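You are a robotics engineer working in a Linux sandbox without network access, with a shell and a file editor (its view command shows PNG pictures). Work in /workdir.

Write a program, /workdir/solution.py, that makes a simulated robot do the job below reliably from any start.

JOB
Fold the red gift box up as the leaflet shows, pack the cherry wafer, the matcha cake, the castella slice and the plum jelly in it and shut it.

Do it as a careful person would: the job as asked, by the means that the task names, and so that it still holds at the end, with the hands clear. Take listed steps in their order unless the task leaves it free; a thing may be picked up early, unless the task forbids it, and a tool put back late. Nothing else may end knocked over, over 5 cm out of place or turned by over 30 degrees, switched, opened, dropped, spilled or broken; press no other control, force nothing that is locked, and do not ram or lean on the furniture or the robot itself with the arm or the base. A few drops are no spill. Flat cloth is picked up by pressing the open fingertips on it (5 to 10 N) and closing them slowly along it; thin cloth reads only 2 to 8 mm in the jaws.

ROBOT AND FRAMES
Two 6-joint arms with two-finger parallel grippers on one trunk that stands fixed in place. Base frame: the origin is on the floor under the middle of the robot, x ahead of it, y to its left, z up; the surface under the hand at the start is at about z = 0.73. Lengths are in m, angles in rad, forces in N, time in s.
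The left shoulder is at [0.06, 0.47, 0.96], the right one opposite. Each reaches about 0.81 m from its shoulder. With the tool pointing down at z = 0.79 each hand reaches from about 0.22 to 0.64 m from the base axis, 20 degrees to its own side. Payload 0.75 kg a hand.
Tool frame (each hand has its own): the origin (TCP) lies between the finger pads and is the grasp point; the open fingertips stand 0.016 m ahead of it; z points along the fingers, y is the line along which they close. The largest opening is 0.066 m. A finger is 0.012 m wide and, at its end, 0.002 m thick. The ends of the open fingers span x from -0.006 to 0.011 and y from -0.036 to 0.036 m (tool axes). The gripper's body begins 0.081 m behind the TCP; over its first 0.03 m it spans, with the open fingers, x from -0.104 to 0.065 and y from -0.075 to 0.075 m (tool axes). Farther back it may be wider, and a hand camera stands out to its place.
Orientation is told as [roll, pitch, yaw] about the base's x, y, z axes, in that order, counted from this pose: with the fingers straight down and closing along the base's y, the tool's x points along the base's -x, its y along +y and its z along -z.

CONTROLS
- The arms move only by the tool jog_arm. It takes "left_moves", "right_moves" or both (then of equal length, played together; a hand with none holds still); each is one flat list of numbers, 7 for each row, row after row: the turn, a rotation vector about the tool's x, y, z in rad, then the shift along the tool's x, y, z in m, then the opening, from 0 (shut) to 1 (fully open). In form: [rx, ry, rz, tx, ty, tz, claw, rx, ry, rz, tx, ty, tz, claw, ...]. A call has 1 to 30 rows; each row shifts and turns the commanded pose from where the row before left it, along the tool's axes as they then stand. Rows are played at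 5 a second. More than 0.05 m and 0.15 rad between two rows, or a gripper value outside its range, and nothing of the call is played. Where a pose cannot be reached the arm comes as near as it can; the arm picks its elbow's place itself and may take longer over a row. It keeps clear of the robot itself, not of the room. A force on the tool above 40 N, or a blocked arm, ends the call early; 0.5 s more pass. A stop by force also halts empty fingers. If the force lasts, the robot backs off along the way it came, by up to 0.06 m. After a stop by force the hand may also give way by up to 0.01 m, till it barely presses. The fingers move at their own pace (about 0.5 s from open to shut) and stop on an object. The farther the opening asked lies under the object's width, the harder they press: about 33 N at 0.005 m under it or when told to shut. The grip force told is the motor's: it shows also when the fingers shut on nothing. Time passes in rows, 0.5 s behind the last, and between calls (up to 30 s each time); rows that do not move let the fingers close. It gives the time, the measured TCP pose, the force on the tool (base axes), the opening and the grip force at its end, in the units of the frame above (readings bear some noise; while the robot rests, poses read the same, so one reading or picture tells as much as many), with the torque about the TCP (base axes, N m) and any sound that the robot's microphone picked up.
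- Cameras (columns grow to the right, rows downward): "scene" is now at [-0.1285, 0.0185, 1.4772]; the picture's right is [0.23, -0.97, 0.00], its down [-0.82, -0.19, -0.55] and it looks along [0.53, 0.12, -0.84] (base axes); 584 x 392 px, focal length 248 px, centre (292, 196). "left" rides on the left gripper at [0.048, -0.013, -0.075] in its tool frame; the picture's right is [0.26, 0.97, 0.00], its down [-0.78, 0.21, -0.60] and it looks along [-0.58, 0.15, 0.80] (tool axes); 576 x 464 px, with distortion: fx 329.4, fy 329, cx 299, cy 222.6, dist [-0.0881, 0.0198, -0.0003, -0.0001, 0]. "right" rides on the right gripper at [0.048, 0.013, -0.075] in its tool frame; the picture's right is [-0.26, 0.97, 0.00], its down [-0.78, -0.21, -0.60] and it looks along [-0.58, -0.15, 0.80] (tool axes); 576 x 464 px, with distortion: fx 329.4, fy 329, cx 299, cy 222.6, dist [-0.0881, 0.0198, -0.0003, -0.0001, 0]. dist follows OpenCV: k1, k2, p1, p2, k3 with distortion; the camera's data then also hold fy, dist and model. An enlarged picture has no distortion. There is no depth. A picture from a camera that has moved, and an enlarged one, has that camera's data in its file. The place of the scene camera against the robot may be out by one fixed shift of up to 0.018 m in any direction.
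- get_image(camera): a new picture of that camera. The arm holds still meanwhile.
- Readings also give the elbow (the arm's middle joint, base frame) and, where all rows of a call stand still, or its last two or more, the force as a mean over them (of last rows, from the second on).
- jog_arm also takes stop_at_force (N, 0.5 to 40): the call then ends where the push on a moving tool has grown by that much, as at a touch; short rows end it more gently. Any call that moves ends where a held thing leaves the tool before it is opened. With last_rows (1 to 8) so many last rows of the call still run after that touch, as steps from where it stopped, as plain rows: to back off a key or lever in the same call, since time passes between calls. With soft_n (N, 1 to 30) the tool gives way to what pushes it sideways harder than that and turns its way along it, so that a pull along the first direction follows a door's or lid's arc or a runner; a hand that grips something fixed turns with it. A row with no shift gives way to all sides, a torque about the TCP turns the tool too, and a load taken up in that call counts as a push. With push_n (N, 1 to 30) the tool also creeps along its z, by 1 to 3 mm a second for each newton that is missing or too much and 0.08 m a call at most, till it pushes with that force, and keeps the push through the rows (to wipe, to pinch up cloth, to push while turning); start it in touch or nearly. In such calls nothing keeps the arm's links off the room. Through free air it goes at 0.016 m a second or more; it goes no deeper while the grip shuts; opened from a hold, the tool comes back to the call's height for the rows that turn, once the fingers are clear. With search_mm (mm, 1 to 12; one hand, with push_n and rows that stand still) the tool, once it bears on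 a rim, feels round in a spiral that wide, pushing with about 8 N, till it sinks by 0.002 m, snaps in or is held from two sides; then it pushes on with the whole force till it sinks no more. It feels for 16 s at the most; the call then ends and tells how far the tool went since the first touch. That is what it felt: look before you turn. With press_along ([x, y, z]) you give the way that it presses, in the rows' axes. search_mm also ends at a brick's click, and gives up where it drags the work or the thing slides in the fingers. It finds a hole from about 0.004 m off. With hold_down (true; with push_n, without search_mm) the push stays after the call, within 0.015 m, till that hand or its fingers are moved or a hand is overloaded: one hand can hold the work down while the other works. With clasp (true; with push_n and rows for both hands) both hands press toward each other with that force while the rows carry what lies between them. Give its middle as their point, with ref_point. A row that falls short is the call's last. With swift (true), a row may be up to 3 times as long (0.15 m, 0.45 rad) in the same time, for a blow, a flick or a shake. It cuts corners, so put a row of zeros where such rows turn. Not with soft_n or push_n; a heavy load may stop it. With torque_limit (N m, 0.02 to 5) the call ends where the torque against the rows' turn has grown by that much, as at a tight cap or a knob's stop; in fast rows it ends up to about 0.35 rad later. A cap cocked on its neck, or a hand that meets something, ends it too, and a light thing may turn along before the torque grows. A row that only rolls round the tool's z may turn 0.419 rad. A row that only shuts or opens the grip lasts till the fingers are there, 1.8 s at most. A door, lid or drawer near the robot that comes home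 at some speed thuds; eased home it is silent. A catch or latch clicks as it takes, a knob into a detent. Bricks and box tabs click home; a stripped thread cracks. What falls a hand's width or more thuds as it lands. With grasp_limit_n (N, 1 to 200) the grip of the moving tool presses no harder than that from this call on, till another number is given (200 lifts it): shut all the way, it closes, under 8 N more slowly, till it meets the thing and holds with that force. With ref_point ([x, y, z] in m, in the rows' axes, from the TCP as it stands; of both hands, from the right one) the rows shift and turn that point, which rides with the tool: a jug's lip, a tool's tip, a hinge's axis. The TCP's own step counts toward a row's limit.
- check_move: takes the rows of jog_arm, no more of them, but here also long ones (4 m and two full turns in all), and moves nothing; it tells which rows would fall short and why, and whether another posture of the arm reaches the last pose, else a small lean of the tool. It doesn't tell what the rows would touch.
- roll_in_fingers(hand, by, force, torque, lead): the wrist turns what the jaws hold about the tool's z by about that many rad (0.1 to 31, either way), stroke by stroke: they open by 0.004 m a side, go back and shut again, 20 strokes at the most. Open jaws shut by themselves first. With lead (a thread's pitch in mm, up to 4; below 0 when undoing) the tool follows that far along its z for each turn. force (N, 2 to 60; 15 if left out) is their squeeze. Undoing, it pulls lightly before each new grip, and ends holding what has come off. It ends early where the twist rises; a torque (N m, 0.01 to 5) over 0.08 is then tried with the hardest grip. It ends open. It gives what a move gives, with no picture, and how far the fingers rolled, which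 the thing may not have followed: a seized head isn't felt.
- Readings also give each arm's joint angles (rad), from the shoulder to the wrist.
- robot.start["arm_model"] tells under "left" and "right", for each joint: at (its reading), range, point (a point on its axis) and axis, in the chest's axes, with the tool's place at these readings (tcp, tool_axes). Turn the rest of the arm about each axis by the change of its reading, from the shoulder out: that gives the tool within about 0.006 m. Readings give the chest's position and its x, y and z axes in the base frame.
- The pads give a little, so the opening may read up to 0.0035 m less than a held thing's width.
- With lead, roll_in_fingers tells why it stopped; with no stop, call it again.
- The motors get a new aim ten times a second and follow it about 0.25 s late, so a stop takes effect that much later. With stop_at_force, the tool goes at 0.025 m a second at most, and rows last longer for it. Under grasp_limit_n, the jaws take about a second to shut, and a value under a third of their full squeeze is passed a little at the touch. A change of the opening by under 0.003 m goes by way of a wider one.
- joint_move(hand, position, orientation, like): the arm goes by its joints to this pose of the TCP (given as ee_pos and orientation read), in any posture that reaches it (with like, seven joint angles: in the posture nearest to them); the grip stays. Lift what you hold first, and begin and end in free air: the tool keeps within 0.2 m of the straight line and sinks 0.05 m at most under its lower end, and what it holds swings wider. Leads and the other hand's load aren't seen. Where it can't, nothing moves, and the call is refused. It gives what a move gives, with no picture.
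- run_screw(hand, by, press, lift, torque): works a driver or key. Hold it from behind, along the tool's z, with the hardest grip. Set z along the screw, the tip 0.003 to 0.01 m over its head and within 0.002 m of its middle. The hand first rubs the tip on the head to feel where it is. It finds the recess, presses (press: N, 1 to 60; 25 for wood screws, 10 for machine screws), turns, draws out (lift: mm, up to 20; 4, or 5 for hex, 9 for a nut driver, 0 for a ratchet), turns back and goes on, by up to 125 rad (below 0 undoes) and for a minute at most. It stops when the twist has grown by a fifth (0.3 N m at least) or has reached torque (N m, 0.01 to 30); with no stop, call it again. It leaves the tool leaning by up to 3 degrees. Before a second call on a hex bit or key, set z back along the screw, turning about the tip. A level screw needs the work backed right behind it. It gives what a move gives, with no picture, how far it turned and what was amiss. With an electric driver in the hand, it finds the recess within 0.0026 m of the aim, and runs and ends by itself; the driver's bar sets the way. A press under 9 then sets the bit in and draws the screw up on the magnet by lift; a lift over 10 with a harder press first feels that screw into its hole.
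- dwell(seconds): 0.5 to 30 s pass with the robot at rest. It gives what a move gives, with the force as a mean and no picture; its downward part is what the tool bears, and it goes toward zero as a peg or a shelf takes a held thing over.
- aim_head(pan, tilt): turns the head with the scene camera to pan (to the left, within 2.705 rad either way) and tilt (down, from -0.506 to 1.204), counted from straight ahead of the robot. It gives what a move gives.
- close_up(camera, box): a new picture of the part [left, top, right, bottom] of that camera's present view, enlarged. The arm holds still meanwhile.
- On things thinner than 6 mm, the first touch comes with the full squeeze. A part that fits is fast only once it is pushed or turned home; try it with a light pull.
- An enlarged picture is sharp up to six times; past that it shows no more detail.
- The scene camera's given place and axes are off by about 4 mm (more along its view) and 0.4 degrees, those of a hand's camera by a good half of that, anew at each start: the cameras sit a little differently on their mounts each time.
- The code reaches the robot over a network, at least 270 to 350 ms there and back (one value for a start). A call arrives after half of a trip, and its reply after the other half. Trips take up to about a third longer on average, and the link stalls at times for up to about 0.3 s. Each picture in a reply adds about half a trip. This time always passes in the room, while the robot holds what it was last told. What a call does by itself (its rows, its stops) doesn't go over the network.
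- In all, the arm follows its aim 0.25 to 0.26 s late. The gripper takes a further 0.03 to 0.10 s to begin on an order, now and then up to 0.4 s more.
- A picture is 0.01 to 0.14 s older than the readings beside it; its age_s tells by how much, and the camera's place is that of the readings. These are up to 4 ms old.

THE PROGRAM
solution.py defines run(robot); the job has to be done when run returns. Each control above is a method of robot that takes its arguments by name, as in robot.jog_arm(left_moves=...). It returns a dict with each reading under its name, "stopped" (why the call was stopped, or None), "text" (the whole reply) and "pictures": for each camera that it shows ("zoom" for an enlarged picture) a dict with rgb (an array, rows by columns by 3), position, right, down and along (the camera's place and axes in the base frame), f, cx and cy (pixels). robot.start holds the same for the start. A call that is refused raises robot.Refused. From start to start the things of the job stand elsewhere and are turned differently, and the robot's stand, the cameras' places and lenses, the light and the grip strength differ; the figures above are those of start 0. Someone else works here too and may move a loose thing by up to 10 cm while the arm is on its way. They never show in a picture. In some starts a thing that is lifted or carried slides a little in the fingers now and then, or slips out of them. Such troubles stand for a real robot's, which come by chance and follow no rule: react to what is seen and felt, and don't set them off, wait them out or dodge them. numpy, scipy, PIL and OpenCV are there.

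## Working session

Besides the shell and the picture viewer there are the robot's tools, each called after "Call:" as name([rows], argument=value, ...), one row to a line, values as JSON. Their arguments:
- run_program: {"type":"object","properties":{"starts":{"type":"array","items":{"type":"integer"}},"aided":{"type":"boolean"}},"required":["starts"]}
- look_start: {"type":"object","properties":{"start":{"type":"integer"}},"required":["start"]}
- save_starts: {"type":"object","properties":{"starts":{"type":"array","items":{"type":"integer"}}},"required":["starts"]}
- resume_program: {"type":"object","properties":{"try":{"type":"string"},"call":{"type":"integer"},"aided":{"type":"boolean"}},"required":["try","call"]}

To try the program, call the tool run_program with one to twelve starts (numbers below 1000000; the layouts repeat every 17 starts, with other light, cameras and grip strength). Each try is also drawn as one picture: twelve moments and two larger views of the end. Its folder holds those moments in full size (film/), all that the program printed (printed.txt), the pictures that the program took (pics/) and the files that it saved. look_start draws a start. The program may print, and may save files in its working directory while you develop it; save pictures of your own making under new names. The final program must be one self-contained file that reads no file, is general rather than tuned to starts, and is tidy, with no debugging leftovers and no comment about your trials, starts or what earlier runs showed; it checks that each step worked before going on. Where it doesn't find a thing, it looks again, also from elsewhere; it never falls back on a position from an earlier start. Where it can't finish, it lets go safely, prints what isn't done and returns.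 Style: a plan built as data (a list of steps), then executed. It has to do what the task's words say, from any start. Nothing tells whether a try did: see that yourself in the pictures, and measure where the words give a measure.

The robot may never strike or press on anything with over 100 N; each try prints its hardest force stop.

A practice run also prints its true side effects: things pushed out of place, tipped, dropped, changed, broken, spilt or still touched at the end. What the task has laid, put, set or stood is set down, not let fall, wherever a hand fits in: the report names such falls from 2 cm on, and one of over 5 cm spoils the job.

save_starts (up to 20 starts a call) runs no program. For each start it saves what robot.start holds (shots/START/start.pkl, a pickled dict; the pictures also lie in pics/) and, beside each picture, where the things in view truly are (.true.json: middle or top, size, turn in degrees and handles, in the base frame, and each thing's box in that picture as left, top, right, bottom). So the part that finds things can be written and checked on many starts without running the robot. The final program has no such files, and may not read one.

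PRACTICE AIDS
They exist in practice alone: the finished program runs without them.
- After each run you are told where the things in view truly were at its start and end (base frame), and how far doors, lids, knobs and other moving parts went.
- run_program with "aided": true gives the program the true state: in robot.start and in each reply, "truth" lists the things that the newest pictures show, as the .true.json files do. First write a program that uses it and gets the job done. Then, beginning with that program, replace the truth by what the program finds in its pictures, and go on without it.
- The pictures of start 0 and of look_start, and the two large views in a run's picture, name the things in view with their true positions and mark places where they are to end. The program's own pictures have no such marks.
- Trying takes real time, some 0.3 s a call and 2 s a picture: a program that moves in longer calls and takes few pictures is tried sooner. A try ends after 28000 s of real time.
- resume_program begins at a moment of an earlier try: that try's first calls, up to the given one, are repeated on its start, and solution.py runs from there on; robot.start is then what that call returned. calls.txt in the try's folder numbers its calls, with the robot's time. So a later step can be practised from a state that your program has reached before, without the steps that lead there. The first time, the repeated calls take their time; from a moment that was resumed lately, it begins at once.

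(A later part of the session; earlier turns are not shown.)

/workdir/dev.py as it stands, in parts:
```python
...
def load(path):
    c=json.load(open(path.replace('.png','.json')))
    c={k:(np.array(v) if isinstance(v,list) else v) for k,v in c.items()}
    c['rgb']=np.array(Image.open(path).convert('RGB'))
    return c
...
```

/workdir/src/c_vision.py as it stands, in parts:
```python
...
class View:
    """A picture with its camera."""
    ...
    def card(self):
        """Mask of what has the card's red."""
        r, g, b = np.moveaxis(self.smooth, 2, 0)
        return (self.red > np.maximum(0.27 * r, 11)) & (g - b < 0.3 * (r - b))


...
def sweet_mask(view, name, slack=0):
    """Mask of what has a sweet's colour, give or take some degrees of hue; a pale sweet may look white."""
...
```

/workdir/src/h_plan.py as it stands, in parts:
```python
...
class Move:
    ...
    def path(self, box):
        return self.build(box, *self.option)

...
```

```bash
cd /workdir; cat src/l_run.py src/e_robot.py exp.py
```

```text
from k_pack import *  # DEV
# ---------------------------------------------------------------- the plan

# A step: its words, its action with its arguments, the creases that it moves, and the test that it has worked.
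# A step without a test checks itself as it goes.
Step = namedtuple("Step", "words action arguments creases test")
TRIES = 10


def folding(words, action, crease, least, *arguments):
    """A step that leaves a crease resting at some least angle."""
    return Step(words, action, arguments, (crease,), lambda job: job.box.angles[crease] >= least)


def creasing(*sides):
    """A step that leaves the last of these sides upright, and the others still so. It bends their ears back too."""
    ears = [side.replace("side", ear) for side in sides for ear in ("front ear", "back ear")]
    return Step("crease the " + sides[-1], Packer.crease_side, sides, (*sides, *ears),
                lambda job: all(job.box.angles[side] >= 85 for side in sides))


def packing(name):
    return Step("pack the " + name, Packer.pack, (name,), (), lambda job: job.packed(name))


def lifting(words, action, test, *others):
    """A step that moves the back wall, the lid and maybe other creases; its test is given the angles of the two."""
    creases = ("back wall", "lid")
    return Step(words, action, (), creases + others, lambda job: test(*map(job.box.angles.get, creases)))


PLAN = [
    Step("loosen the near side", Packer.heave, (), ("near side",), Packer.loosened),
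    folding("stand the near side up", Packer.fold_near_side, "near side", 45),
    folding("stand the far side up", Packer.fold_far_side, "far side", 45),
    creasing("near side"),
    creasing("near side", "far side"),
    *(folding("fold the %s in" % ear, Packer.fold_ear, ear, least, ear)
      for ear, least in (("near front ear", 72), ("far front ear", 72), ("near back ear", 83), ("far back ear", 83))),
    folding("stand the front wall up", Packer.raise_front, "front wall", 40),
    Step("roll the inner wall over", Packer.roll_front, (), ("front wall",), Packer.rolled),
    Step("press the tabs home", Packer.press_tabs, (), (), None),
    *(step for wing in ("near wing", "far wing") for step in (
        folding("stand the %s up" % wing, Packer.fold_lid_panel, wing, 45, wing),
        folding("crease the " + wing, Packer.crease_wing, wing, 92, wing))),
    folding("stand the flap up", Packer.fold_lid_panel, "flap", 40, "flap"),
    *map(packing, SWEETS),
    Step("leave all sweets in their places", Packer.check_sweets, (), (), None),
    *(Step("leave the %s square" % ear, Packer.square_ear, (ear,), (ear,), None)
      for ear in ("near back ear", "far back ear")),
    lifting("raise the back wall", Packer.raise_lid, lambda wall, lid: wall >= 25 and 35 <= wall + lid <= 2 * wall),
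    lifting("shut the lid", Packer.shut_lid, lambda wall, lid: wall >= 80 and wall + lid >= 178, "flap"),
]


class Job(Packer):
    """Carries the plan out, looking after each step whether it has worked."""

    def begin(self):
        x, y, yaw = self.calibrate()
        side = 1 if np.cos(yaw) > 0 else -1
        self.box = Box(side, (x, side * y, side * wrap(yaw, np.pi)))

    def attempt(self, step):
        """Do a step once; gives what went wrong, if anything did."""
        trouble = None
        try:
            step.action(self, *step.arguments)
            self.rest(*HANDS)
        except (Trouble, self.robot.Refused) as error:
            trouble = str(error)
            self.retreat()
        if self.box:
            self.locate(step.creases)
        if step.test:
            return None if step.test(self) else trouble or "the pictures don't show it done"
        return trouble

    def perform(self, step):
        self.tried = ()
        for self.failures in range(TRIES):
            self.st('== ' + step.words)  # DEV
            self.trying = ()
            trouble = self.attempt(step)
            if not trouble:
                return
            self.tried += self.trying
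            print("Could not yet %s: %s." % (step.words, trouble))
        raise Trouble(trouble)


def run(robot):
    job, plan = Job(robot), [Step("find the box", Job.begin, (), (), None)] + PLAN
    for k, step in enumerate(plan):
        try:
            job.perform(step)
        except Exception as trouble:        # whatever has gone wrong, the hands are to end empty and clear
            job.retreat()
            print("Stopped: %s. Not done: %s." % (trouble, "; ".join(rest.words for rest in plan[k:])))
            return
    print("The box is folded, packed and shut.")
from d_calibrate import *  # DEV
# ------------------------------------------------------ looking and moving

GAZES = ((0.0, 0.93), (0.0, 0.8), (0.3, 0.93), (-0.3, 0.93))       # pan and tilt of the head


class Bench:
    """The robot at its table: calibrated hands and cameras."""

    def __init__(self, robot):
        self.robot = robot
        self.hands = Hands(robot)
        self.scene_error = np.zeros(6)
        self.scene = None
        for name in HANDS:
            self.hands[name].read_camera(*View(robot.start["pictures"][name]).told)

    def picture(self, camera):
        reply = self.hands.listen(self.robot.get_image(camera=camera))
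        view = View(reply["pictures"][camera])
        if camera == "scene":
            view.place, view.rot = nudged(view.told, self.scene_error)
            self.scene = view
        else:
            arm = self.hands[camera]
            arm.read_camera(*view.told)
            view.place, view.rot = hand_camera(arm, arm.q, view.told)
            view.hidden = finger_mask(view, arm)
        return view

    def close_up(self, points, margin=8):
        """An enlarged scene picture that shows these points."""
        pixels = self.scene.project(points)
        low, high = pixels.min(0) - margin, pixels.max(0) + margin
        size = self.scene.size * np.clip(((high - low) / self.scene.size).max(), 1 / 6, 1)
        corner = np.clip((low + high - size) / 2, 0, self.scene.size - size)
        reply = self.robot.close_up(camera="scene", box=[int(a) for a in (*corner, *(corner + size))])
        view = View(self.hands.listen(reply)["pictures"]["zoom"])
        view.place, view.rot = nudged(view.told, self.scene_error)
        return view

    def rest_way(self, name):
        arm = self.hands[name]
        p = vec(0.30, 0.43 * arm.side, 0.96)
        return Way(p, DOWNWARD, JAW, speed=0.24)

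    def park(self, names=HANDS):
        paths = {}
        for name in names:
            way = self.hands[name].way
            lifted = way.but(p=vec(*way.p[:2], max(way.p[2], 0.88)), force=np.zeros(3), speed=0.2)
            paths[name] = [lifted, self.rest_way(name)]
        self.hands.move(paths)

    def find_blank(self):
        """The flat blank's place, with the enlarged picture that showed it and the camera's pose against it."""
        for pan, tilt in GAZES:
            self.robot.aim_head(pan=pan, tilt=tilt)
            place = rough_blank(self.picture("scene"))
            if place is None:
                continue
            view = self.close_up(laid(place, BLANK))
            place = fit_blank(view, lambda x: ((view.place, view.rot), x), place, vec(0.05, 0.05, 0.2),
                              (20, 12, 8, 5))[0]
            shot = measure_pose(view, (view.place, view.rot), place, False)
            if shot:
                return shot
        raise Trouble("the flat box is not to be seen")

    def look_round(self, name, place):
        """Pictures of the blank from one hand in many postures; its errors are fitted as they come."""
        arm, shots = self.hands[name], []
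        middle = laid(place, vec(0, 0.06))
        for out, sideways, roll, dx, dy in LOOKS:
            aim = middle + vec(dx, arm.side * dy, 0)
            rot = leaning(arm, aim, out, sideways, roll)
            p = aim - rot @ vec(-0.055, 0, 0.12)
            way = Way(vec(p[0], p[1], max(p[2], 0.84)), rot, JAW, speed=0.2)
            while np.linalg.norm(way.p - 0.21 * rot[:, 2] - arm.shoulder) > 0.56:
                way = way.but(0.02 * unit((arm.shoulder - way.p) * (1, 1, 0)))
            self.hands.move({name: [way, way]})
            view = self.picture(name)
            shot = measure_pose(view, (view.place, view.rot), place, True)
            if shot:
                shots.append(dict(shot, q=arm.q))
                arm.error = solve(lambda e: self.arm_residual(arm, shots, e, place), arm.error, 1e-5, 2)[0]
        return shots

    @staticmethod
    def arm_residual(arm, shots, error, place):
        return np.concatenate([pose_residual(s, hand_camera(arm, s["q"], s["view"].told, error), place)
                               for s in shots] + [error / ERROR_SPREAD])

    def calibrate(self):
        """Fit the errors of both arms and all cameras, using the flat blank as the target; gives its place."""
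        self.scene_error = np.zeros(6)
        for name in HANDS:
            self.hands[name].error = np.zeros(17)
            self.hands.jump(name, self.rest_way(name))
        scene, shots = self.find_blank(), {}
        place, view = scene["place"], scene["view"]
        for name in HANDS:
            shots[name] = self.look_round(name, place)
            self.park([name])
        if np.abs((self.find_blank()["place"] - place) * (1, 1, 0.2)).max() > 1.5 * MM:
            raise Trouble("the box was moved while the hands looked at it")
        if min(map(len, shots.values())) < 4:
            raise Trouble("a hand's camera saw too little of the box")
        arms = [self.hands[name] for name in HANDS]
        fingers = [finger_residual(arm, shots[arm.name]) for arm in arms]

        def residual(x):
            parts = [pose_residual(scene, nudged(view.told, x[3:9]), x[:3]), x[3:9] / np.repeat((0.012, 0.006), 3)]
            for arm, finger, error in zip(arms, fingers, x[9:].reshape(2, -1)):
                gaps = finger(error)
                parts += [self.arm_residual(arm, shots[arm.name], error, x[:3]), gaps / (1 + gaps ** 2) ** 0.25]
            return np.concatenate(parts)

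        x = solve(residual, np.r_[place, self.scene_error, arms[0].error, arms[1].error], 1e-5, 5)[0]
        print('calib', np.round(x[:3], 4), 'scene', np.round(x[3:9] * 1e3, 1), 'chi', np.sum(residual(x) ** 2), len(residual(x)), 'shots', [len(a) for a in shots.values()])  # DEV
        self.scene_error = x[3:9]
        for arm, error in zip(arms, x[9:].reshape(2, -1)):
            arm.error = error
            arm.way = Way(*arm.tip(), arm.way.gap)
        return x[:3]
import sys,pickle,glob;sys.path.insert(0,'/workdir/src')
from e_robot import *
np.set_printoptions(linewidth=200,suppress=True,precision=4)
SW={}
def truth(T):
    if not T: return ''
    o=[]
    for t in T:
        n=t['name']
        if n=='red gift box': o.insert(0,'box %s %g tilt %g'%(t['centre'],t['yaw'],t['tilt']))
        elif n in SW and SW[n]: o.append('%s %s %g tilt %g'%(n[:6],t['centre'],t['yaw'],t['tilt']))
        elif 'now' in t and abs(t['now'])>1.5: o.append('%s %g'%(n[13:].replace('left ','L').replace('right ','R'),t['now']))
    return '; '.join(o)
def save(b,extra,name='state'):
    pickle.dump(({h:vars(b.hands[h]) for h in HANDS},b.scene_error,extra),open(name+'.pkl','wb'))
def restore(robot,path):
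    b=Bench.__new__(Bench);b.robot=robot;b.hands=Hands(robot);b.scene=None
    A,b.scene_error,extra=pickle.load(open(path,'rb'))
    for h in HANDS:
        vars(b.hands[h]).update(A[h]);w=b.hands[h].way
        if not hasattr(w,'at'): w.at=TIP
    return b,extra
class Frame:
    def __init__(s,place): s.o=vec(place[0],place[1],TABLE);s.R=turn(UP*place[2])
    def p(s,*a): return s.o+s.R@vec(*a)*MM
    def d(s,*a): return s.R@vec(*a)
    def inv(s,p): return s.R.T@(p-s.o)/MM
def rep(b,F,tag,pic=True,hands=HANDS):
    s=''
    for h in hands:
        a=b.hands[h];s+=' %s %s err %s f %s w %.1f|'%(h[0],np.round(F.inv(a.tip(a.way.at)[0]),1),np.round(F.inv(a.tip(a.way.at)[0])-F.inv(a.way.p),1),np.round(F.R.T@a.felt),a.width*1e3)
    T=b.hands.reply.get('truth')
    if pic:
        if b.scene is None: b.picture('scene')
        pix=b.scene.project(F.p(0,0,30) if pic in (True,1) else F.p(*pic));w=b.scene.size/4.5
        T=b.robot.close_up(camera='scene',box=[int(a) for a in(*(pix-w/2),*(pix+w/2))]).get('truth')
    print(tag,b.hands.reply['t'],s,truth(T),b.hands.heard);b.hands.heard=''
def ang(b,name):
    for t in b.hands.reply.get('truth') or []:
        if t['name']=='red gift box '+name: return t.get('now')
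def boxpos(b):
    for t in b.hands.reply.get('truth') or []:
        if t['name']=='red gift box': return t['centre'],t['yaw']
def retruth(b,F,off):
    """frame from truth; off = calibrated minus true"""
    for t in b.hands.reply.get('truth') or []:
        if t['name']=='red gift box':
            G=Frame(vec(t['centre'][0],t['centre'][1],np.radians(t['yaw']))+off);F.o,F.R=G.o,G.R

from l_run import *
PIV={'left side':(-91.6,0),'right side':(91.6,0),'front wall':(0,-81.7),'back wall':(0,81.6),'lid':(0,129.4),'lid flap':(0,282.6)}
def myname(n,side):
    n=n[13:].replace('lid wing','wing').replace('lid flap','flap')
    a,b=('near','far')[::side]
    return n.replace('left',a).replace('right',b)
def truebox(T,old,off=None):
    """Box from truth; off=(shift xy, dyaw, about xy)"""
    t=[t for t in T if t['name']=='red gift box']
    if not t: return None
    t=t[0];yaw=np.radians(t['yaw']);side=1 if np.cos(yaw)>0 else -1
    ang=dict(old.angles) if old else dict.fromkeys(PANELS,0.0)
    for k in T:
        if 'now' in k and k['name'].startswith('red gift box'): ang[myname(k['name'],side)]=k['now']
    x0=vec(t['centre'][0],side*t['centre'][1],side*wrap(yaw,np.pi))
    def res(x):
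        B=Box(side,x,ang);r=[(x[:2]-x0[:2])*1e3,[np.degrees(x[2]-x0[2])]]
        for k in T:
            if k['name'][13:] in PIV and 'pivot' in k:
                n=myname(k['name'],side);rot,sh=B.frame(n)
                r.append((rot@vec(*PANELS[n][1],0)*MM+sh-k['pivot'])[:2]*1e3)
        return np.concatenate(r)
    x=solve(res,x0,1e-5,2)[0]
    if off is not None:
        p=vec(x[0],side*x[1],0);c=vec(*off[3:5],0);p=turn(UP*off[2])@(p-c)+c+vec(*off[:2],0)
        x=vec(p[0],side*p[1],x[2]+side*off[2])
    return Box(side,x,ang)
class Count:
    def __init__(s,r,n=0): s.r=r;s.n=n;s.seen={};s.start=r.start;s.Refused=getattr(r,'Refused',Exception)
    def __getattr__(s,k):
        f=getattr(s.r,k)
        def g(**a):
            s.n+=1;r=f(**a);s.last=r
            for t in r.get('truth') or []:
                if 'now' in t and t['name'].startswith('red gift box'): s.seen[t['name']]=t['now']
            return r
        return g
def short(n): return ''.join(w[0] for w in n.split()) if ' ' in n else n
class Dev(Job):
    off=None;nh=0
    def saw(s,sight,box,loose,scanned):
        T=s.robot.last.get('truth');mis=sight.misfit(box);true=None
        o='LOC %s mis %.3f'%(np.round(box.place*(1e3,1e3,57.3)),mis)
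        if T:
            if s.off is None:
                t=truebox(T,box);P=lambda b:vec(b.place[0],b.side*b.place[1],b.side*b.place[2]);s.off=np.r_[P(box)-P(t),P(t)[:2]]
            true=truebox(T,box.bent({myname(k,box.side):a for k,a in s.robot.seen.items()}),s.off)
        if true:
            o+=' err %s '%np.round((box.place-true.place)*(1e3,1e3,57.3),1)
            o+=' '.join('%s%s %.0f%+.0f'%('*'*(n in scanned),short(n),true.angles[n],box.angles[n]-true.angles[n]) for n in PANELS if n in scanned or abs(box.angles[n]-true.angles[n])>5 or abs(s.box.angles[n]-true.angles[n])>5)
        else: o+=' '+' '.join('%s %.0f'%(short(n),box.angles[n]) for n in PANELS if n in scanned or abs(box.angles[n]-s.box.angles[n])>5)
        print(o)
        pickle.dump((s.robot.last['pictures']['zoom'],s.scene_error,s.box,true or box,scanned,loose),open('v%d.pkl'%s.robot.n,'wb'))
    drops=None
    def find_sweet(s,name):
        SW.clear();SW[name]=True;return super().find_sweet(name)
    def carry(s,hand,name,find,rot):
        if s.drops and s.failures==0 and name in s.drops:
            arm=s.hands[hand];*over,place=s.carriage(name,find,Way(*arm.tip()),rot)
            s.hands.move({hand:over},carrying=True)
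            p=s.box.point(*s.drops[name]);w=arm.way.but(p=vec(*p[:2],arm.way.p[2]))
            s.hands.move({hand:[w,w]},carrying=True);s.hands.move({hand:[w.but(gap=JAW)]*4});s.wait(1.0)
            raise Trouble('DROPPED on purpose')
        return super().carry(hand,name,find,rot)
    def tr(s):
        T=s.hands.reply.get('truth') or []
        return truth([t for t in T if abs(t.get('now',99)-(s.box.angles[myname(t['name'],s.box.side)] if 'now' in t else 0))>1.2])
    def st(s,tag,*hands):
        if s.box is None: return
        o=''
        for h in hands:
            a=s.hands[h];o+=' %s lag %s w%.1f'%(h[0],np.round(s.box.basis.T@(a.tip(a.way.at)[0]-a.way.p)*1e3,1),a.width*1e3)
        r=s.hands.reply
        print(tag,round(r['t']),'#%d'%s.robot.n,o,s.tr(),s.hands.heard[s.nh:] if len(s.hands.heard)>=s.nh else s.hands.heard,r['stopped'] or '',[k for k in r if 'reach' in k] or '');s.nh=len(s.hands.heard)
        s.mark('n%d'%s.robot.n)
    def mark(s,name):
        pickle.dump(({h:vars(s.hands[h]) for h in HANDS},s.scene_error,s.box,s.off,s.room,s.locked,s.misfit),open(name+'.pkl','wb'))
def resume(robot,path,n=0):
    robot=Count(robot,n);s=Dev.__new__(Dev);s.robot=robot;s.hands=Hands(robot);s.scene=None
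    if not path.endswith('.pkl'): path=glob.glob('/workdir/runs/%s*'%path)[0][14:]+'/n%d.pkl'%n
    d=pickle.load(open('/workdir/runs/'+path,'rb'));s.scene_error=d[1]
    for h in HANDS:
        vars(s.hands[h]).update(d[0][h]);s.hands[h].doubtful=d[0][h].get('doubtful',False);w=s.hands[h].way
        if not hasattr(w,'at'): w.at=TIP
    if len(d)>=4:
        s.box,s.off=d[2:4]
        if len(d)>5: s.locked,s.misfit=d[5:7]
        if len(d)>4: s.room=d[4]
        else: s.room=pickle.load(open('/workdir/room6.pkl','rb'))
    else:
        s.box=Box(1,d[2]);s.off=np.r_[d[2]-vec(0.454,-0.016,np.radians(5.2)),0.454,-0.016]
    s.picture('scene');s.hands.reply=robot.start
    return s
    
def go(s,first=0,last=99):
    plan=[Step("find the box",Job.begin,(),(),None)]+PLAN
    if isinstance(first,str): first=[k for k,p in enumerate(plan) if first in p.words][0]
    if isinstance(last,str): last=[k for k,p in enumerate(plan) if last in p.words][0]
    import time
    for step in plan[first:last+1]:
        try: s.perform(step)
        except (Trouble,s.robot.Refused) as e:
            print('GAVE UP',step.words,e);s.retreat();return
    s.st('END cpu %.0f'%time.process_time())
def quiet(): sys.stdout=open('log.txt','w',buffering=1)
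def fresh(robot):
    quiet();return Dev(Count(robot))
class Flat(Dev):
    def tuck_flap(s,behind,ahead):
        if s.failures: return super().tuck_flap(behind,ahead)
        for lid,flap,load,brace in TUCK:
            s.hands.move({behind.hand:behind.astride(lid-4,brace=brace),ahead.hand:ahead.on_flap(lid,62,0,0)});s.st('tuck FORCED',behind.hand,ahead.hand)
class Jam(Dev):
    def tuck_flap(s,behind,ahead):
        if not s.failures:
            f=ahead.on_flap;n=[0]
            def g(lid,flap,off,load):
                n[0]+=1
                return f(lid,min(flap,86),off,min(load,2.5)) if n[0]<=6 else f(lid,flap,off,load)
            ahead.on_flap=g
        return super().tuck_flap(behind,ahead)
```

```bash
cd /workdir; cat src/i_work.py; cat /tmp/pic.py /tmp/off.py; cat dev.py
```

```text
from h_plan import *  # DEV
# ---------------------------------------------------------------- handling

CLEAR = 0.86                # fingertips this high pass over the box and the trays
LEANS = (-30, -15, 0, 15, 30)
BOTH = (1, -1)
DRAG = 9.0                  # N with which the fingertips press on the blank to slide it
ROLLED = {"front wall": 90.0, "wall top": 89.0, "inner wall": 91.0, "near front ear": 90.0, "far front ear": 90.0}


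class Handler(Planner):
    """Finding, holding, pinching and sliding the box."""

    box = room = None
    misfit = 0.0            # how well the box's drawing suited the last picture of it
    locked = ()             # creases that the front wall holds fast

    def match_box(self, scanned):
        """The best of a few fits of the box to new pictures: its misfit, the box and the whole scene's picture."""
        box, fits = self.box, []
        loose = [name for name in PANELS if name not in ("floor", *self.locked)]
        for _ in range(3):
            scene = self.picture("scene")
            if fits:
                box = Sight(scene).search(self.box, 40)
                scanned = [name for name in loose if name in scanned or abs(box.angles[name]) > 10]
            chain = [name for name in ("back wall", "lid") if name in scanned]
            reach = [box.bent(dict(zip(chain, angles))).rim() for angles in product((0, 90), repeat=len(chain))]
            sight = Sight(self.close_up(np.vstack([box.rim(), *reach]), 14))
            guesses = [sight.search(box, 12)] + ([sight.scan(box, chain)] if chain else [])
            if "front wall" in scanned and box.angles["wall top"] > 20:
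                guesses.append(sight.search(box.bent(ROLLED), 12))
            box = min((sight.fit(guess, loose, scanned) for guess in guesses), key=sight.cost)
            fits.append((sight.misfit(box), box, scene))
            self.saw(sight, box, loose, scanned)  # DEV
            if fits[-1][0] < 0.015:
                break
        return min(fits, key=lambda fit: fit[0])

    def locate(self, scanned=()):
        """Find the box and what stands round it anew; the scanned creases may be at any angle."""
        self.rest(*HANDS)
        for pan, tilt in GAZES[1:] + GAZES[:1]:
            misfit, box, scene = self.match_box(scanned)
            if misfit < 0.08:
                self.box, self.misfit = box, misfit
                self.room = Room(scene, [box.outline(name) for name in PANELS])
                return
            self.robot.aim_head(pan=pan, tilt=tilt)
        raise Trouble("the box is not to be seen")

    def approach(self, name, path):
        """Swing a hand to above the start of a path; the first hand to come checks that the box is still there."""
        first, check = path[0], all(map(self.rests, HANDS))
        self.leave(name)
        self.hands.swing(name, [first.but(p=vec(*first.p[:2], max(first.p[2], CLEAR - 0.03)), force=np.zeros(3)),
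                                *path])
        if check and Sight(self.close_up(self.box.rim())).misfit(self.box) > self.misfit + 0.03:
            raise Trouble("the box has been moved")

    def leave(self, name):
        """Take a hand up and out of the work."""
        way = self.hands[name].way
        if way.p[2] < CLEAR - 0.035:
            free = way.but(force=np.zeros(3), speed=0.1)
            back = way.backed()
            self.hands.move({name: [free, back, back.but(p=vec(*back.p[:2], CLEAR - 0.03), speed=0.2)]})

    def rests(self, name):
        return np.linalg.norm(self.hands[name].way.p - self.rest_way(name).p) < 0.04

    def rest(self, *names):
        for name in names:
            if not self.rests(name):
                self.leave(name)
                self.hands.swing(name, [self.rest_way(name)])
            if self.hands[name].doubtful:
                self.hands.jump(name, self.rest_way(name))

    def retreat(self):
        """Let go and take both hands out of the work, whatever has happened."""
        for action, name in product((self.let_go, self.rest), HANDS):
            try:
                if self.hands[name].adrift:
                    self.hands.jump(name, self.hands[name].way.but(0.05 * UP))
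                if not self.rests(name):
                    action(name)
            except (Trouble, self.robot.Refused):
                if action == self.rest:
                    self.hands.jump(name, self.rest_way(name))

    def holder(self, name, us, vs, leans=(8, 22, 36)):
        """The move that holds the card down at one of some points."""
        headings = (-60, -30, 0) if name == self.box.lid_hand else (0, 30, 60)
        return Move(name, pressing, us, vs, leans, headings)

    def press(self, move, force):
        way = move.path(self.box)[0]
        self.approach(move.hand, [way])
        self.hands.move({move.hand: [way.but(0.01 * UP, speed=0.2), way, way.but(force=-force * UP)]})

    def holds(self, name, askew=0.7 * MM):
        """Whether the jaws are shut on the card, no more than so much apart; if they sit askew they grip deeper."""
        arm = self.hands[name]
        for _ in range(3):
            if arm.width < CARD + 0.7 * MM:
                break
            wide = arm.way.but(p=arm.way.p + arm.way.rot @ (TIP - arm.way.at), at=TIP, gap=0.018)
            deep = wide.but(3 * MM * wide.rot[:, 2])
            self.hands.move({name: [wide] * 2 + [deep] * 2 + [deep.but(gap=0.0)] * 2})
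            print('  regrip', round(arm.width * 1e3, 1))  # DEV
        return MM < arm.width < CARD + askew

    def seize(self, move, gap=0.04):
        """Pinch the panel at the start of a move's path."""
        path = move.path(self.box)
        grip = path[0]
        wide = grip.but(gap=gap)
        before = wide.backed()
        self.approach(move.hand, [before, *path])
        self.hands.move({move.hand: [before, wide, grip, grip]})
        if not self.holds(move.hand):
            raise Trouble("the %s hand did not get hold of the card" % move.hand)

    def let_go(self, name):
        way = self.hands[name].way
        self.hands.move({name: [way.but(gap=max(way.gap, 0.035))] * 2}, grasp_limit_n=200)
        self.leave(name)

    def slide(self, place):
        """Slide the box to a place by one of its standing sides."""
        def build(box, wall, spot, along, lean, hand):
            return [Crease(box.at(box.place + s * (place - box.place)), wall, hand, spot, along, lean)
                    .holding(box.angles[wall]) for s in np.linspace(0, 1, 6)]

        walls = [wall for wall in ("near side", "far side") if self.box.angles[wall] > 35]
        if self.box.angles["back wall"] + self.box.angles["lid"] > 20:      # keep clear of the raised lid
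            name = self.box.front_hand
            moves = [Move(name, build, walls, (-40, 0), [k], (0, 15 * k, 30 * k), [name]) for k in BOTH]
        else:
            moves = [Move(name, build, walls, (-40, 0, 40), BOTH, LEANS, [name]) for name in HANDS]
        move = min(moves, key=lambda move: self.choose([move]))
        print('  slide', move.option, round(self.choose([move]), 1))  # DEV
        self.seize(move)
        path = move.path(self.box)
        self.hands.move({move.hand: path + path[-1:]})
        self.box = self.box.at(place)
        self.let_go(move.hand)

    def drag(self, place):
        """Slide the flat blank to a place with both hands pressing on it."""
        start = self.box.place

        def build(box, u, v, lean, heading):
            return [pressing(box.at(start + s * (place - start)), u, v, lean, heading)[0].but(speed=0.06)
                    for s in np.linspace(0, 1, 5)]

        moves = [self.holder(self.box.front_hand, (-50, 0, 50), (-150, -100)),
                 self.holder(self.box.lid_hand, (-50, 0, 50), (150, 220))]
        for move in moves:
            move.build = build
        print('  drag', self.choose(moves), [m.option for m in moves])  # DEV
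        for move in moves:
            self.press(move, DRAG)
        paths = {move.hand: move.path(self.box) for move in moves}
        self.hands.move({name: [way.but(force=DRAG * (0.35 * unit(path[-1].p - path[0].p + 1e-9) - UP)) for way in path]
                         + [path[-1].but(force=-DRAG * UP)] for name, path in paths.items()})
        self.box = self.box.at(place)

    def stage(self, *teams):
        """Bring the box to where one of some teams of moves has it easy; gives that team, with its options chosen."""
        for _ in range(5):
            place = self.best_place(teams)
            if place is None:
                break
            (self.slide if self.box.angles["near side"] > 35 else self.drag)(place)
            self.locate()
        team = min(teams, key=self.choose)
        print('  staged', round(self.choose(team), 1), [(m.hand[0], *m.option) for m in team])  # DEV
        self.trying = tuple((move.hand, move.option) for move in team)
        return team
import sys,re,json;sys.path.insert(0,'/workdir');sys.path.insert(0,'/tmp')
from exp import *
from PIL import Image
from off import load
def pic(f):
    d=json.load(open(f[:-4]+'.json'));d['rgb']=np.array(Image.open(f).convert('RGB'));return d
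def scene(s,f):
    v=View(pic(f));v.place,v.rot=nudged(v.told,s.scene_error);return v
import sys,re;sys.path.insert(0,'/workdir')
from exp import *
class Fake:
    Refused=KeyError
    def __init__(s): s.start=pickle.load(open('/workdir/shots/0/start.pkl','rb'));s.n=0
def load(a):
    d,n=a.split('/');p=glob.glob('/workdir/runs/%s'%d)[0]
    ns=sorted(int(q.split('/n')[-1][:-4]) for q in glob.glob(p+'/n*.pkl'));n=min(ns,key=lambda k:abs(k-int(n)))
    D=pickle.load(open(p+'/n%d.pkl'%n,'rb'));s=Dev.__new__(Dev);s.robot=Fake();s.hands=Hands(s.robot)
    for h in HANDS: vars(s.hands[h]).update(D[0][h])
    s.scene_error,s.box,s.off,s.room,s.locked,s.misfit=D[1:7];return s
import json,numpy as np,cv2
from PIL import Image
def load(path):
    c=json.load(open(path.replace('.png','.json')))
    c={k:(np.array(v) if isinstance(v,list) else v) for k,v in c.items()}
    c['rgb']=np.array(Image.open(path).convert('RGB'))
    return c
def proj(c,X):
    d=np.asarray(X)-c['position']
    z=d@c['along'];x=d@c['right']/z;y=d@c['down']/z
    if 'dist' in c:
        k1,k2,p1,p2,k3=c['dist'];r2=x*x+y*y;s=1+k1*r2+k2*r2*r2+k3*r2**3
        x,y=x*s+2*p1*x*y+p2*(r2+2*x*x),y*s+p1*(r2+2*y*y)+2*p2*x*y
    return np.stack([c['cx']+c['f']*x,c['cy']+c.get('fy',c['f'])*y],-1)
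def rect(c,o,yaw,ur,vr,z,s=3):
    v=np.arange(vr[1],vr[0],-1/s)/1000;u=np.arange(ur[1],ur[0],-1/s)/1000
    V,U=np.meshgrid(v,u)
    X=np.stack([o[0]+U*np.cos(yaw)-V*np.sin(yaw),o[1]+U*np.sin(yaw)+V*np.cos(yaw),0*U+z],-1)
    p=(proj(c,X)-0.5).astype(np.float32)
    return cv2.remap(c['rgb'],p[...,0],p[...,1],cv2.INTER_CUBIC)
def sheet(paths,out,cols=3,scale=1.0):
    ims=[Image.open(p).convert('RGB') if isinstance(p,str) else Image.fromarray(p) for p in paths]
    ims=[i.resize((int(i.width*scale),int(i.height*scale)),Image.LANCZOS) for i in ims]
    w=max(i.width for i in ims);h=max(i.height for i in ims)
    cols=min(cols,len(ims))
    W=Image.new('RGB',(w*cols,h*((len(ims)+cols-1)//cols)))
    for j,i in enumerate(ims): W.paste(i,((j%cols)*w,(j//cols)*h))
    W.save(out)
if __name__=='__main__':
    import sys
    sheet(sys.argv[3:],'/workdir/pics/s.png',int(sys.argv[1]),float(sys.argv[2]))
```

Call:
save_starts(starts=[133])

```text
shots/133: start.pkl, pics/000_scene.true.json, pics/000_right.true.json, pics/000_left.true.json
```

Call:
save_starts(starts=[1000,1001,1002,1003,1004,1005,1006,1007,1008,1009,1010,1011,1012,1013,1014,1015,1016,1017,1018,1019])

```text
shots/1000: start.pkl, pics/000_scene.true.json, pics/000_right.true.json, pics/000_left.true.json
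shots/1001: start.pkl, pics/000_scene.true.json, pics/000_right.true.json, pics/000_left.true.json
shots/1002: start.pkl, pics/000_scene.true.json, pics/000_right.true.json, pics/000_left.true.json
shots/1003: start.pkl, pics/000_scene.true.json, pics/000_right.true.json, pics/000_left.true.json
shots/1004: start.pkl, pics/000_scene.true.json, pics/000_right.true.json, pics/000_left.true.json
shots/1005: start.pkl, pics/000_scene.true.json, pics/000_right.true.json, pics/000_left.true.json
shots/1006: start.pkl, pics/000_scene.true.json, pics/000_right.true.json, pics/000_left.true.json
shots/1007: start.pkl, pics/000_scene.true.json, pics/000_right.true.json, pics/000_left.true.json
shots/1008: start.pkl, pics/000_scene.true.json, pics/000_right.true.json, pics/000_left.true.json
shots/1009: start.pkl, pics/000_scene.true.json, pics/000_right.true.json, pics/000_left.true.json
shots/1010: start.pkl, pics/000_scene.true.json, pics/000_right.true.json, pics/000_left.true.json
shots/1011: start.pkl, pics/000_scene.true.json, pics/000_right.true.json, pics/000_left.true.json
shots/1012: start.pkl, pics/000_scene.true.json, pics/000_right.true.json, pics/000_left.true.json
shots/1013: start.pkl, pics/000_scene.true.json, pics/000_right.true.json, pics/000_left.true.json
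shots/1014: start.pkl, pics/000_scene.true.json, pics/000_right.true.json, pics/000_left.true.json
shots/1015: start.pkl, pics/000_scene.true.json, pics/000_right.true.json, pics/000_left.true.json
shots/1016: start.pkl, pics/000_scene.true.json, pics/000_right.true.json, pics/000_left.true.json
shots/1017: start.pkl, pics/000_scene.true.json, pics/000_right.true.json, pics/000_left.true.json
shots/1018: start.pkl, pics/000_scene.true.json, pics/000_right.true.json, pics/000_left.true.json
shots/1019: start.pkl, pics/000_scene.true.json, pics/000_right.true.json, pics/000_left.true.json
```

Call:
save_starts(starts=[1020,1021,1022,1023,1024,1025,1026,1027,1028,1029,1030,1031,1032,1033,1034,1035,1036,1037,1038,1039])

```text
shots/1020: start.pkl, pics/000_scene.true.json, pics/000_right.true.json, pics/000_left.true.json
shots/1021: start.pkl, pics/000_scene.true.json, pics/000_right.true.json, pics/000_left.true.json
shots/1022: start.pkl, pics/000_scene.true.json, pics/000_right.true.json, pics/000_left.true.json
shots/1023: start.pkl, pics/000_scene.true.json, pics/000_right.true.json, pics/000_left.true.json
shots/1024: start.pkl, pics/000_scene.true.json, pics/000_right.true.json, pics/000_left.true.json
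shots/1025: start.pkl, pics/000_scene.true.json, pics/000_right.true.json, pics/000_left.true.json
shots/1026: start.pkl, pics/000_scene.true.json, pics/000_right.true.json, pics/000_left.true.json
shots/1027: start.pkl, pics/000_scene.true.json, pics/000_right.true.json, pics/000_left.true.json
shots/1028: start.pkl, pics/000_scene.true.json, pics/000_right.true.json, pics/000_left.true.json
shots/1029: start.pkl, pics/000_scene.true.json, pics/000_right.true.json, pics/000_left.true.json
shots/1030: start.pkl, pics/000_scene.true.json, pics/000_right.true.json, pics/000_left.true.json
shots/1031: start.pkl, pics/000_scene.true.json, pics/000_right.true.json, pics/000_left.true.json
shots/1032: start.pkl, pics/000_scene.true.json, pics/000_right.true.json, pics/000_left.true.json
shots/1033: start.pkl, pics/000_scene.true.json, pics/000_right.true.json, pics/000_left.true.json
shots/1034: start.pkl, pics/000_scene.true.json, pics/000_right.true.json, pics/000_left.true.json
shots/1035: start.pkl, pics/000_scene.true.json, pics/000_right.true.json, pics/000_left.true.json
shots/1036: start.pkl, pics/000_scene.true.json, pics/000_right.true.json, pics/000_left.true.json
shots/1037: start.pkl, pics/000_scene.true.json, pics/000_right.true.json, pics/000_left.true.json
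shots/1038: start.pkl, pics/000_scene.true.json, pics/000_right.true.json, pics/000_left.true.json
shots/1039: start.pkl, pics/000_scene.true.json, pics/000_right.true.json, pics/000_left.true.json
```

```bash
cd /workdir; python3 dev.py 3 0.8 shots/133/pics/000_scene.png shots/133/pics/000_left.png shots/133/pics/000_right.png
```

```text
(no output)
```

View /workdir/pics/s.png

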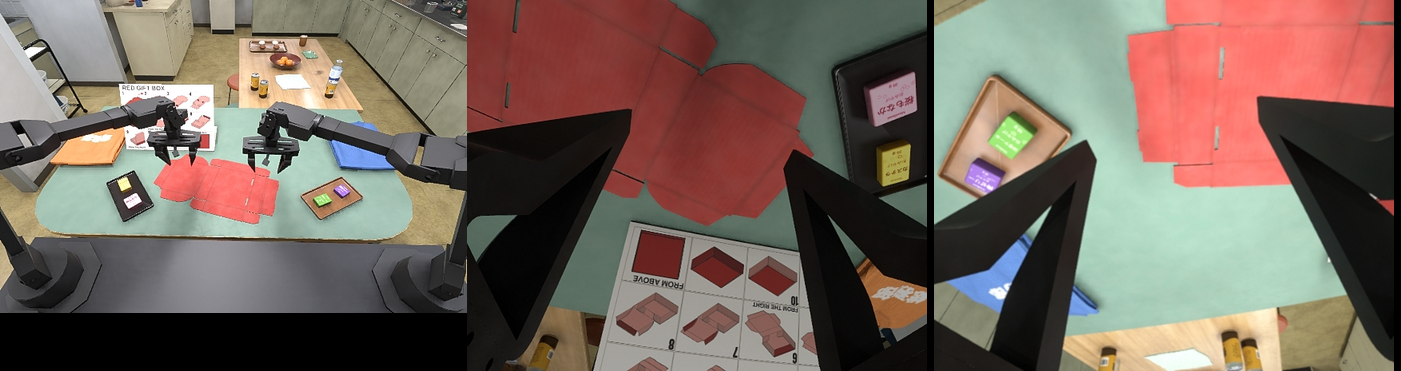

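```bash
cd /workdir; cat > /tmp/x1.py <<'E'
import sys,pickle,glob,json;sys.path.insert(0,'/workdir')
from exp import *
rows=[]
for d in sorted(glob.glob('shots/*'),key=lambda d:int(d[6:])):
    S=pickle.load(open(d+'/start.pkl','rb'));o='%5s L%2d'%(d[6:],int(d[6:])%17)
    for c in ('scene','left','right'):
        v=View(S['pictures'][c]);m=v.card()
        hsv=cv2.cvtColor(v.smooth/255,cv2.COLOR_RGB2HSV);g=(hsv[...,0]>120)&(hsv[...,0]<190)&(hsv[...,1]>0.1)&(hsv[...,2]>0.15)
        o+=' | %s %s'%(np.median(v.smooth[m],0).astype(int),np.median(v.smooth[g],0).astype(int))
    print(o)
S=pickle.load(open('shots/133/start.pkl','rb'));v=View(S['pictures']['left']);hsv=cv2.cvtColor(v.smooth/255,cv2.COLOR_RGB2HSV)
print(np.percentile(hsv[100:140,510:550].reshape(-1,3),[10,50,90],axis=0), sweet_mask(v,'cherry wafer')[100:140,510:550].mean())
E
python3 /tmp/x1.py
```

```text
    0 L 0 | [214  98  86] [155 187 163] | [215  92  79] [-9223372036854775808 -9223372036854775808 -9223372036854775808] | [199  86  76] [151 177 155]
    1 L 1 | [183  82  78] [128 158 147] | [209  89  78] [136 162 148] | [194  90  89] [131 168 158]
    2 L 2 | [228 105  95] [162 186 163] | [208  91  83] [144 170 152] | [250 114 102] [181 206 182]
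    3 L 3 | [200  90  84] [132 161 146] | [207  94  87] [135 166 149] | [212  90  84] [148 172 157]
    4 L 4 | [173  76  69] [108 135 120] | [167  75  70] [107 136 122] | [213  87  76] [137 160 139]
    5 L 5 | [191  84  79] [126 153 139] | [214  90  80] [135 162 146] | [216  94  89] [148 179 164]
    6 L 6 | [207  95  89] [140 171 154] | [193  88  86] [128 163 153] | [235 109 105] [164 203 189]
    7 L 7 | [215  91  79] [51 71 61] | [230 102  94] [157 187 168] | [219  95  82] [102 123 105]
    8 L 8 | [213  95  92] [147 173 162] | [192  84  78] [120 144 130] | [223  95  86] [153 179 159]
    9 L 9 | [226 107 103] [148 185 173] | [190  85  80] [126 155 141] | [227  99  93] [152 179 164]
   10 L10 | [208  93  86] [138 166 149] | [175  77  72] [114 140 127] | [196  87  80] [138 168 151]
   11 L11 | [253 132 125] [191 237 217] | [215  96  90] [150 180 164] | [234 108  98] [159 192 170]
   12 L12 | [176  80  80] [120 151 144] | [170  76  76] [106 134 130] | [181  78  77] [122 148 141]
   13 L13 | [203  89  84] [136 164 150] | [212  90  85] [151 171 155] | [236 103  97] [156 183 168]
   14 L14 | [246 107  92] [ 95 110 102] | [192  82  73] [128 148 130] | [232  96  83] [68 77 74]
   15 L15 | [207  91  84] [133 158 141] | [226  96  87] [148 170 150] | [211  95  89] [143 174 159]
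   16 L16 | [197  89  82] [133 163 146] | [203  89  81] [132 157 140] | [208  87  81] [145 168 153]
  133 L14 | [247 115 110] [166 196 182] | [129  53  49] [ 82 100  89] | [252 119 110] [169 205 185]
 1000 L14 | [234 106 104] [150 185 175] | [177  80  80] [ 95 122 118] | [207  93  92] [134 166 159]
 1001 L15 | [170  74  67] [112 130 115] | [221  97  90] [159 187 169] | [198  81  73] [145 164 145]
 1002 L16 | [202  92  85] [133 164 148] | [184  82  76] [120 150 135] | [195  88  82] [132 162 148]
 1003 L 0 | [215  90  77] [ 86 101  97] | [188  80  68] [-9223372036854775808 -9223372036854775808 -9223372036854775808] | [222  90  75] [82 93 88]
 1004 L 1 | [183  82  74] [128 152 135] | [196  89  85] [143 176 164] | [197  89  84] [140 172 158]
 1005 L 2 | [190  89  86] [129 161 151] | [204  84  73] [-9223372036854775808 -9223372036854775808 -9223372036854775808] | [175  76  70] [122 146 132]
 1006 L 3 | [225 103  94] [148 177 158] | [185  80  75] [126 152 137] | [228 104  98] [151 182 168]
 1007 L 4 | [228 109 103] [157 189 175] | [209  91  84] [151 177 159] | [214 100  94] [149 178 162]
 1008 L 5 | [199  89  81] [133 159 142] | [179  78  70] [117 138 121] | [220  97  89] [139 166 149]
 1009 L 6 | [234 110  99] [165 195 172] | [212  91  82] [148 172 150] | [229 104  93] [162 190 166]
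 1010 L 7 | [200  90  80] [135 163 143] | [201  88  81] [132 160 143] | [205  87  79] [142 168 149]
 1011 L 8 | [205  88  81] [135 157 141] | [188  81  71] [122 142 123] | [211  88  80] [140 161 142]
 1012 L 9 | [252 118 103] [118 136 131] | [191  83  73] [126 148 127] | [250 111  96] [174 205 178]
 1013 L10 | [208  92  80] [141 165 141] | [249 109  99] [169 201 177] | [212  85  72] [64 73 67]
 1014 L11 | [221 107 106] [152 189 180] | [254 118 116] [183 223 211] | [248 117 114] [175 213 200]
 1015 L12 | [201  93  90] [133 164 153] | [205  93  93] [126 156 148] | [215  97  94] [147 180 168]
 1016 L13 | [232 101  91] [123 141 126] | [189  83  79] [121 148 136] | [237 105  97] [170 197 178]
 1017 L14 | [222  98  92] [148 174 159] | [225  97  89] [147 171 154] | [183  80  73] [121 146 131]
 1018 L15 | [216  90  78] [84 95 91] | [207  86  75] [-9223372036854775808 -9223372036854775808 -9223372036854775808] | [218  88  76] [76 87 80]
 1019 L16 | [172  75  71] [113 138 126] | [183  79  75] [125 154 140] | [179  82  78] [120 154 143]
 1020 L 0 | [183  82  74] [133 156 138] | [181  77  70] [129 151 133] | [195  85  78] [135 162 146]
 1021 L 1 | [236 107  99] [165 190 171] | [214  97  93] [140 171 160] | [241 114 109] [165 199 184]
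 1022 L 2 | [206  93  84] [134 164 146] | [194  84  78] [138 166 149] | [194  77  69] [ 90 104  91]
 1023 L 3 | [224  99  89] [154 179 158] | [209  90  78] [36 40 40] | [219  94  85] [147 172 152]
 1024 L 4 | [207  89  82] [137 160 143] | [185  85  80] [122 153 141] | [192  84  79] [129 154 141]
 1025 L 5 | [176  83  87] [110 147 148] | [157  71  73] [103 134 133] | [184  89  94] [118 159 161]
 1026 L 6 | [192  83  71] [ 89 105  98] | [172  72  64] [103 121 103] | [207  87  79] [147 167 149]
 1027 L 7 | [201  96  98] [136 169 166] | [197  86  83] [127 155 144] | [228 109 108] [153 190 182]
 1028 L 8 | [205  88  74] [139 163 155] | [176  79  69] [108 129 108] | [200  82  69] [69 82 76]
 1029 L 9 | [232 105  98] [154 184 167] | [192  90  86] [129 163 152] | [208  90  78] [138 165 140]
 1030 L10 | [213 100 100] [142 176 169] | [181  84  83] [118 153 145] | [186  86  87] [130 165 159]
 1031 L11 | [236 109 100] [165 190 170] | [242 104  95] [166 191 171] | [250 116 107] [180 206 183]
 1032 L12 | [174  71  62] [129 152 136] | [155  64  56] [105 126 108] | [159  60  52] [110 128 114]
 1033 L13 | [222  93  78] [66 81 76] | [190  80  70] [-9223372036854775808 -9223372036854775808 -9223372036854775808] | [253 111  98] [181 210 182]
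 1034 L14 | [192  90  85] [125 159 146] | [227 103  97] [153 186 172] | [211  94  87] [148 178 161]
 1035 L15 | [229 108 106] [155 193 181] | [180  77  75] [121 146 136] | [246 109 104] [165 193 179]
 1036 L16 | [175  78  76] [114 144 134] | [163  73  71] [108 137 129] | [148  64  63] [ 99 124 118]
 1037 L 0 | [251 112 102] [181 206 182] | [185  79  72] [-9223372036854775808 -9223372036854775808 -9223372036854775808] | [225  98  90] [162 187 168]
 1038 L 1 | [205  88  82] [140 163 147] | [201  88  83] [135 161 148] | [190  81  76] [135 159 145]
 1039 L 2 | [244 112 107] [177 209 194] | [179  79  76] [126 149 139] | [199  89  84] [140 171 158]
[[336.0932   0.1499   0.5063]
 [338.8189   0.1857   0.6589]
 [344.6844   0.3662   0.6681]] 0.14
numpy/_core/fromnumeric.py:3860: RuntimeWarning: Mean of empty slice.
  return _methods._mean(a, axis=axis, dtype=dtype,
numpy/_core/_methods.py:136: RuntimeWarning: invalid value encountered in divide
  ret = um.true_divide(
/tmp/x1.py:9: RuntimeWarning: invalid value encountered in cast
  o+=' | %s %s'%(np.median(v.smooth[m],0).astype(int),np.median(v.smooth[g],0).astype(int))
```

```bash
cd /workdir; cat src/d_calibrate.py; grep -n "press_tabs" -A45 src/j_steps.py | head -120
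```

```text
from c_vision import *  # DEV
# ------------------------------------------------------------- calibration

# Outline of an open finger's end as the hand's camera sees it (tool axes, mm, the +y finger).
FINGER_EDGES = np.array([[(12.4, 42.6, -4), (8.5, 35.2, 16)],
                         [(8.5, 33.0, 16), (-1.2, 33.0, 16)],
                         [(-1.2, 33.0, 16), (-10.9, 36.0, -4)]]) * MM
ERROR_SPREAD = np.r_[[0.012] * 3, [0.04] * 3, [0.008] * 3, [0.002] * 3, [0.003] * 3, [0.006] * 2]
# Views of the blank for calibration: lean away from the shoulder, lean sideways, roll (degrees), aim in x and y.
LOOKS = [(0, 0, 0, 0.0, 0.06), (0, -15, 65, -0.02, 0.10), (15, 30, 60, 0.02, 0.03), (20, 35, -30, 0.04, 0.06),
         (-10, 10, -80, -0.02, 0.12), (5, -30, -100, -0.04, 0.10), (15, -35, -20, -0.04, 0.02)]


def finger_mask(view, arm):
    """Where the open fingers hide a hand camera's picture."""
    hull = np.array([(10, 32, 18), (-4, 32, 18), (-26, 38, -60), (10, 37, 18), (30, 60, -48), (-26, 60, -60)]) * MM
    tcp, rot = arm.chain(arm.q)[:2]
    mask = np.zeros(view.rgb.shape[:2], np.uint8)
    for s in (1, -1):
        pixels = view.project(tcp + hull * (1, s, 1) @ rot.T, view.told)
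        cv2.fillConvexPoly(mask, cv2.convexHull(np.clip(pixels, -3000, 3000).astype(np.int32)), 1)
    return cv2.dilate(mask, np.ones((17, 17))) > 0


def hand_camera(arm, q, told, error=None):
    """True pose of a hand's camera, from the pose told with its picture."""
    error = arm.error if error is None else error
    tcp, rot = arm.chain(q)[:2]
    true_tcp, true_rot = arm.true_tool(q, error)
    return (true_tcp + true_rot @ (rot.T @ (told[0] - tcp) + error[9:12]),
            true_rot @ turn(error[12:15]) @ rot.T @ told[1])


def finger_residual(arm, shots):
    """A function of the arm's errors: how far the fingers' ends lie from where the pictures show them."""
    q, view = shots[0]["q"], shots[0]["view"]
    bright = np.percentile([s["view"].smooth.max(2) for s in shots], 75, axis=0)
    along = np.linspace(0.2, 0.8, 5)[:, None]
    ends = np.array([edge * (1, s, 1) for s in (1, -1) for edge in FINGER_EDGES])
    points = np.concatenate([a + along * (b - a) for a, b in ends])
    heading = np.repeat([unit(b - a) for a, b in ends], len(along), 0)

    def pixels(error, points=points):
        tcp, rot = arm.true_tool(q, error)
        return view.project(tcp + points @ rot.T, hand_camera(arm, q, view.told, error))

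    first = pixels(np.zeros(17))
    normals = (pixels(np.zeros(17), points + MM * heading) - first)[:, ::-1] * (-1, 1)
    normals /= np.linalg.norm(normals, axis=1, keepdims=True)
    normals *= np.repeat((1, -1), len(points) // 2)[:, None]
    steps = np.arange(-20, 20.1, 0.5)
    profile = view.sample(bright, first[:, None] + steps[:, None] * normals[:, None], 0.0)
    rise = profile[:, 4:] - profile[:, :-4]
    good = rise.max(1) > 25
    found = first + normals * steps[2:-2][rise.argmax(1)][:, None]
    return lambda error: ((pixels(error) - found) * normals).sum(1) * good / 3.0


def pose_residual(shot, pose, place):
    """How badly a camera's pose and the blank's place agree with what a picture showed, in spreads."""
    spin = turn(UP * (shot["place"][2] - place[2]))
    position = spin @ (pose[0] - vec(place[0], place[1], 0)) + vec(*shot["place"][:2], 0)
    return shot["weight"] @ np.r_[position - shot["pose"][0], turn_of(spin @ pose[1] @ shot["pose"][1].T)]


def measure_pose(view, pose, place, search):
    """Pose of a camera against the blank, with its weight; None if the picture doesn't tell."""
    tries = [np.zeros(6)]
    if search:
        tries += [np.r_[0, 0, 0, pose[1] @ vec(a, b, 0)] for a, b in 0.07 * vec((1, 0), (-1, 0), (0, 1), (0, -1))]
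    best = None
    for x in tries:
        fit = fit_blank(view, lambda x: (nudged(pose, x), place), x, np.repeat((0.03, 0.12), 3),
                        (40, 28, 18, 10, 5, 3, 3) if search else (14, 8, 4, 3))
        if best is None or fit[2] > best[2]:
            best = fit
        if best[3] > 0.85:
            break
    x, info, agree, share = best
    if agree < 50 or share < 0.6:
        return None
    doubt = 2.0 * np.linalg.inv(info) + np.diag(np.repeat((0.4 * MM, 0.001), 3) ** 2)
    return dict(view=view, pose=nudged(pose, x), place=place, share=share,
                weight=np.linalg.cholesky(np.linalg.inv(doubt)).T)


def leaning(arm, p, out, sideways=0.0, roll=0.0):
    """Tool axes at p: leaning away from the shoulder and towards the robot's front, then rolled (degrees)."""
    away = unit((p - arm.shoulder) * (1, 1, 0))
    across = np.cross(UP, away)
    z = unit(away * np.tan(np.radians(out)) + arm.side * across * np.tan(np.radians(sideways)) - UP)
    return axes(z, across) @ turn(UP * np.radians(-arm.side * roll))
254:    def press_tabs(self):
255-        """The fingertips press on the doubled front wall, at other spots until its tabs have been heard to click."""
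256-        self.expect(ROLLED)
257-        self.locked = tuple(ROLLED)
258-        top, = self.stage(*([Move(name, topping, (-50, 0, 50), (0, 20), (-15, 0, 15), BOTH, [RIDGE])]
259-                            for name in HANDS))
260-        for shift in (0, 3, -2, 5):
261-            top.option = (*top.option[:4], RIDGE + shift)
262-            self.press(top, 14)
263-            for force in (20, 26, 0):
264-                self.bear_down(top, force)
265-                self.wait(1.0)
266-                self.st('tabs', top.hand)  # DEV
267-            if "click" in self.hands.heard:
268-                return
269-        print("The tabs were not heard to click.")
270-
271-    def fold_lid_panel(self, panel):
272-        """The box is tipped onto its front edge, so that a wing or the flap can be taken and stood up."""
273-        tipper = self.tipper(self.box.front_hand, -82, -5 if panel == "flap" else -7, (0, 40))
274-        lifter = self.lifter(self.box.lid_hand, panel, (-20, 0, 20), 100)
275-        self.stage((tipper, lifter))
276-        crease = self.scoop_up(panel, tipper, lifter)
277-        self.let_go(tipper.hand)
278-        self.rest(tipper.hand)
279-        self.stand_up(crease, 95 if panel == "flap" else 110)
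280-
281-    def crease_wing(self, panel):
282-        u = PANELS[panel][1][0]
283-        self.crease_hard(panel, 165, {self.box.lid_hand: ((0, 20), (-0.5 * u, 0), (145,))})
284-
285-    def square_ear(self, panel):
286-        """A back ear that has been brushed outward is turned in again, so that the back wall can pass it."""
287-        def build(box, facing):
288-            return ear_ways(box, panel, facing, box.angles[panel], 102)
289-
290-        if self.box.angles[panel] < 85 and self.failures < 2:
291-            fold, = self.stage(*([Move(name, build, BOTH)] for name in HANDS))
292-            self.seize(fold, 0.03)
293-            self.hands.move({fold.hand: fold.path(self.box) + ear_ways(self.box, panel, *fold.option, 102, 92)})
294-            self.st('squared', fold.hand)  # DEV
295-            self.let_go(fold.hand)
296-            self.expect({panel: 90.0})
297-
298-    def lead_flap(self, start, top, end):
299-        """One hand holds the box down by a side; the other takes the flap and leads it to one pose, then to another.
```

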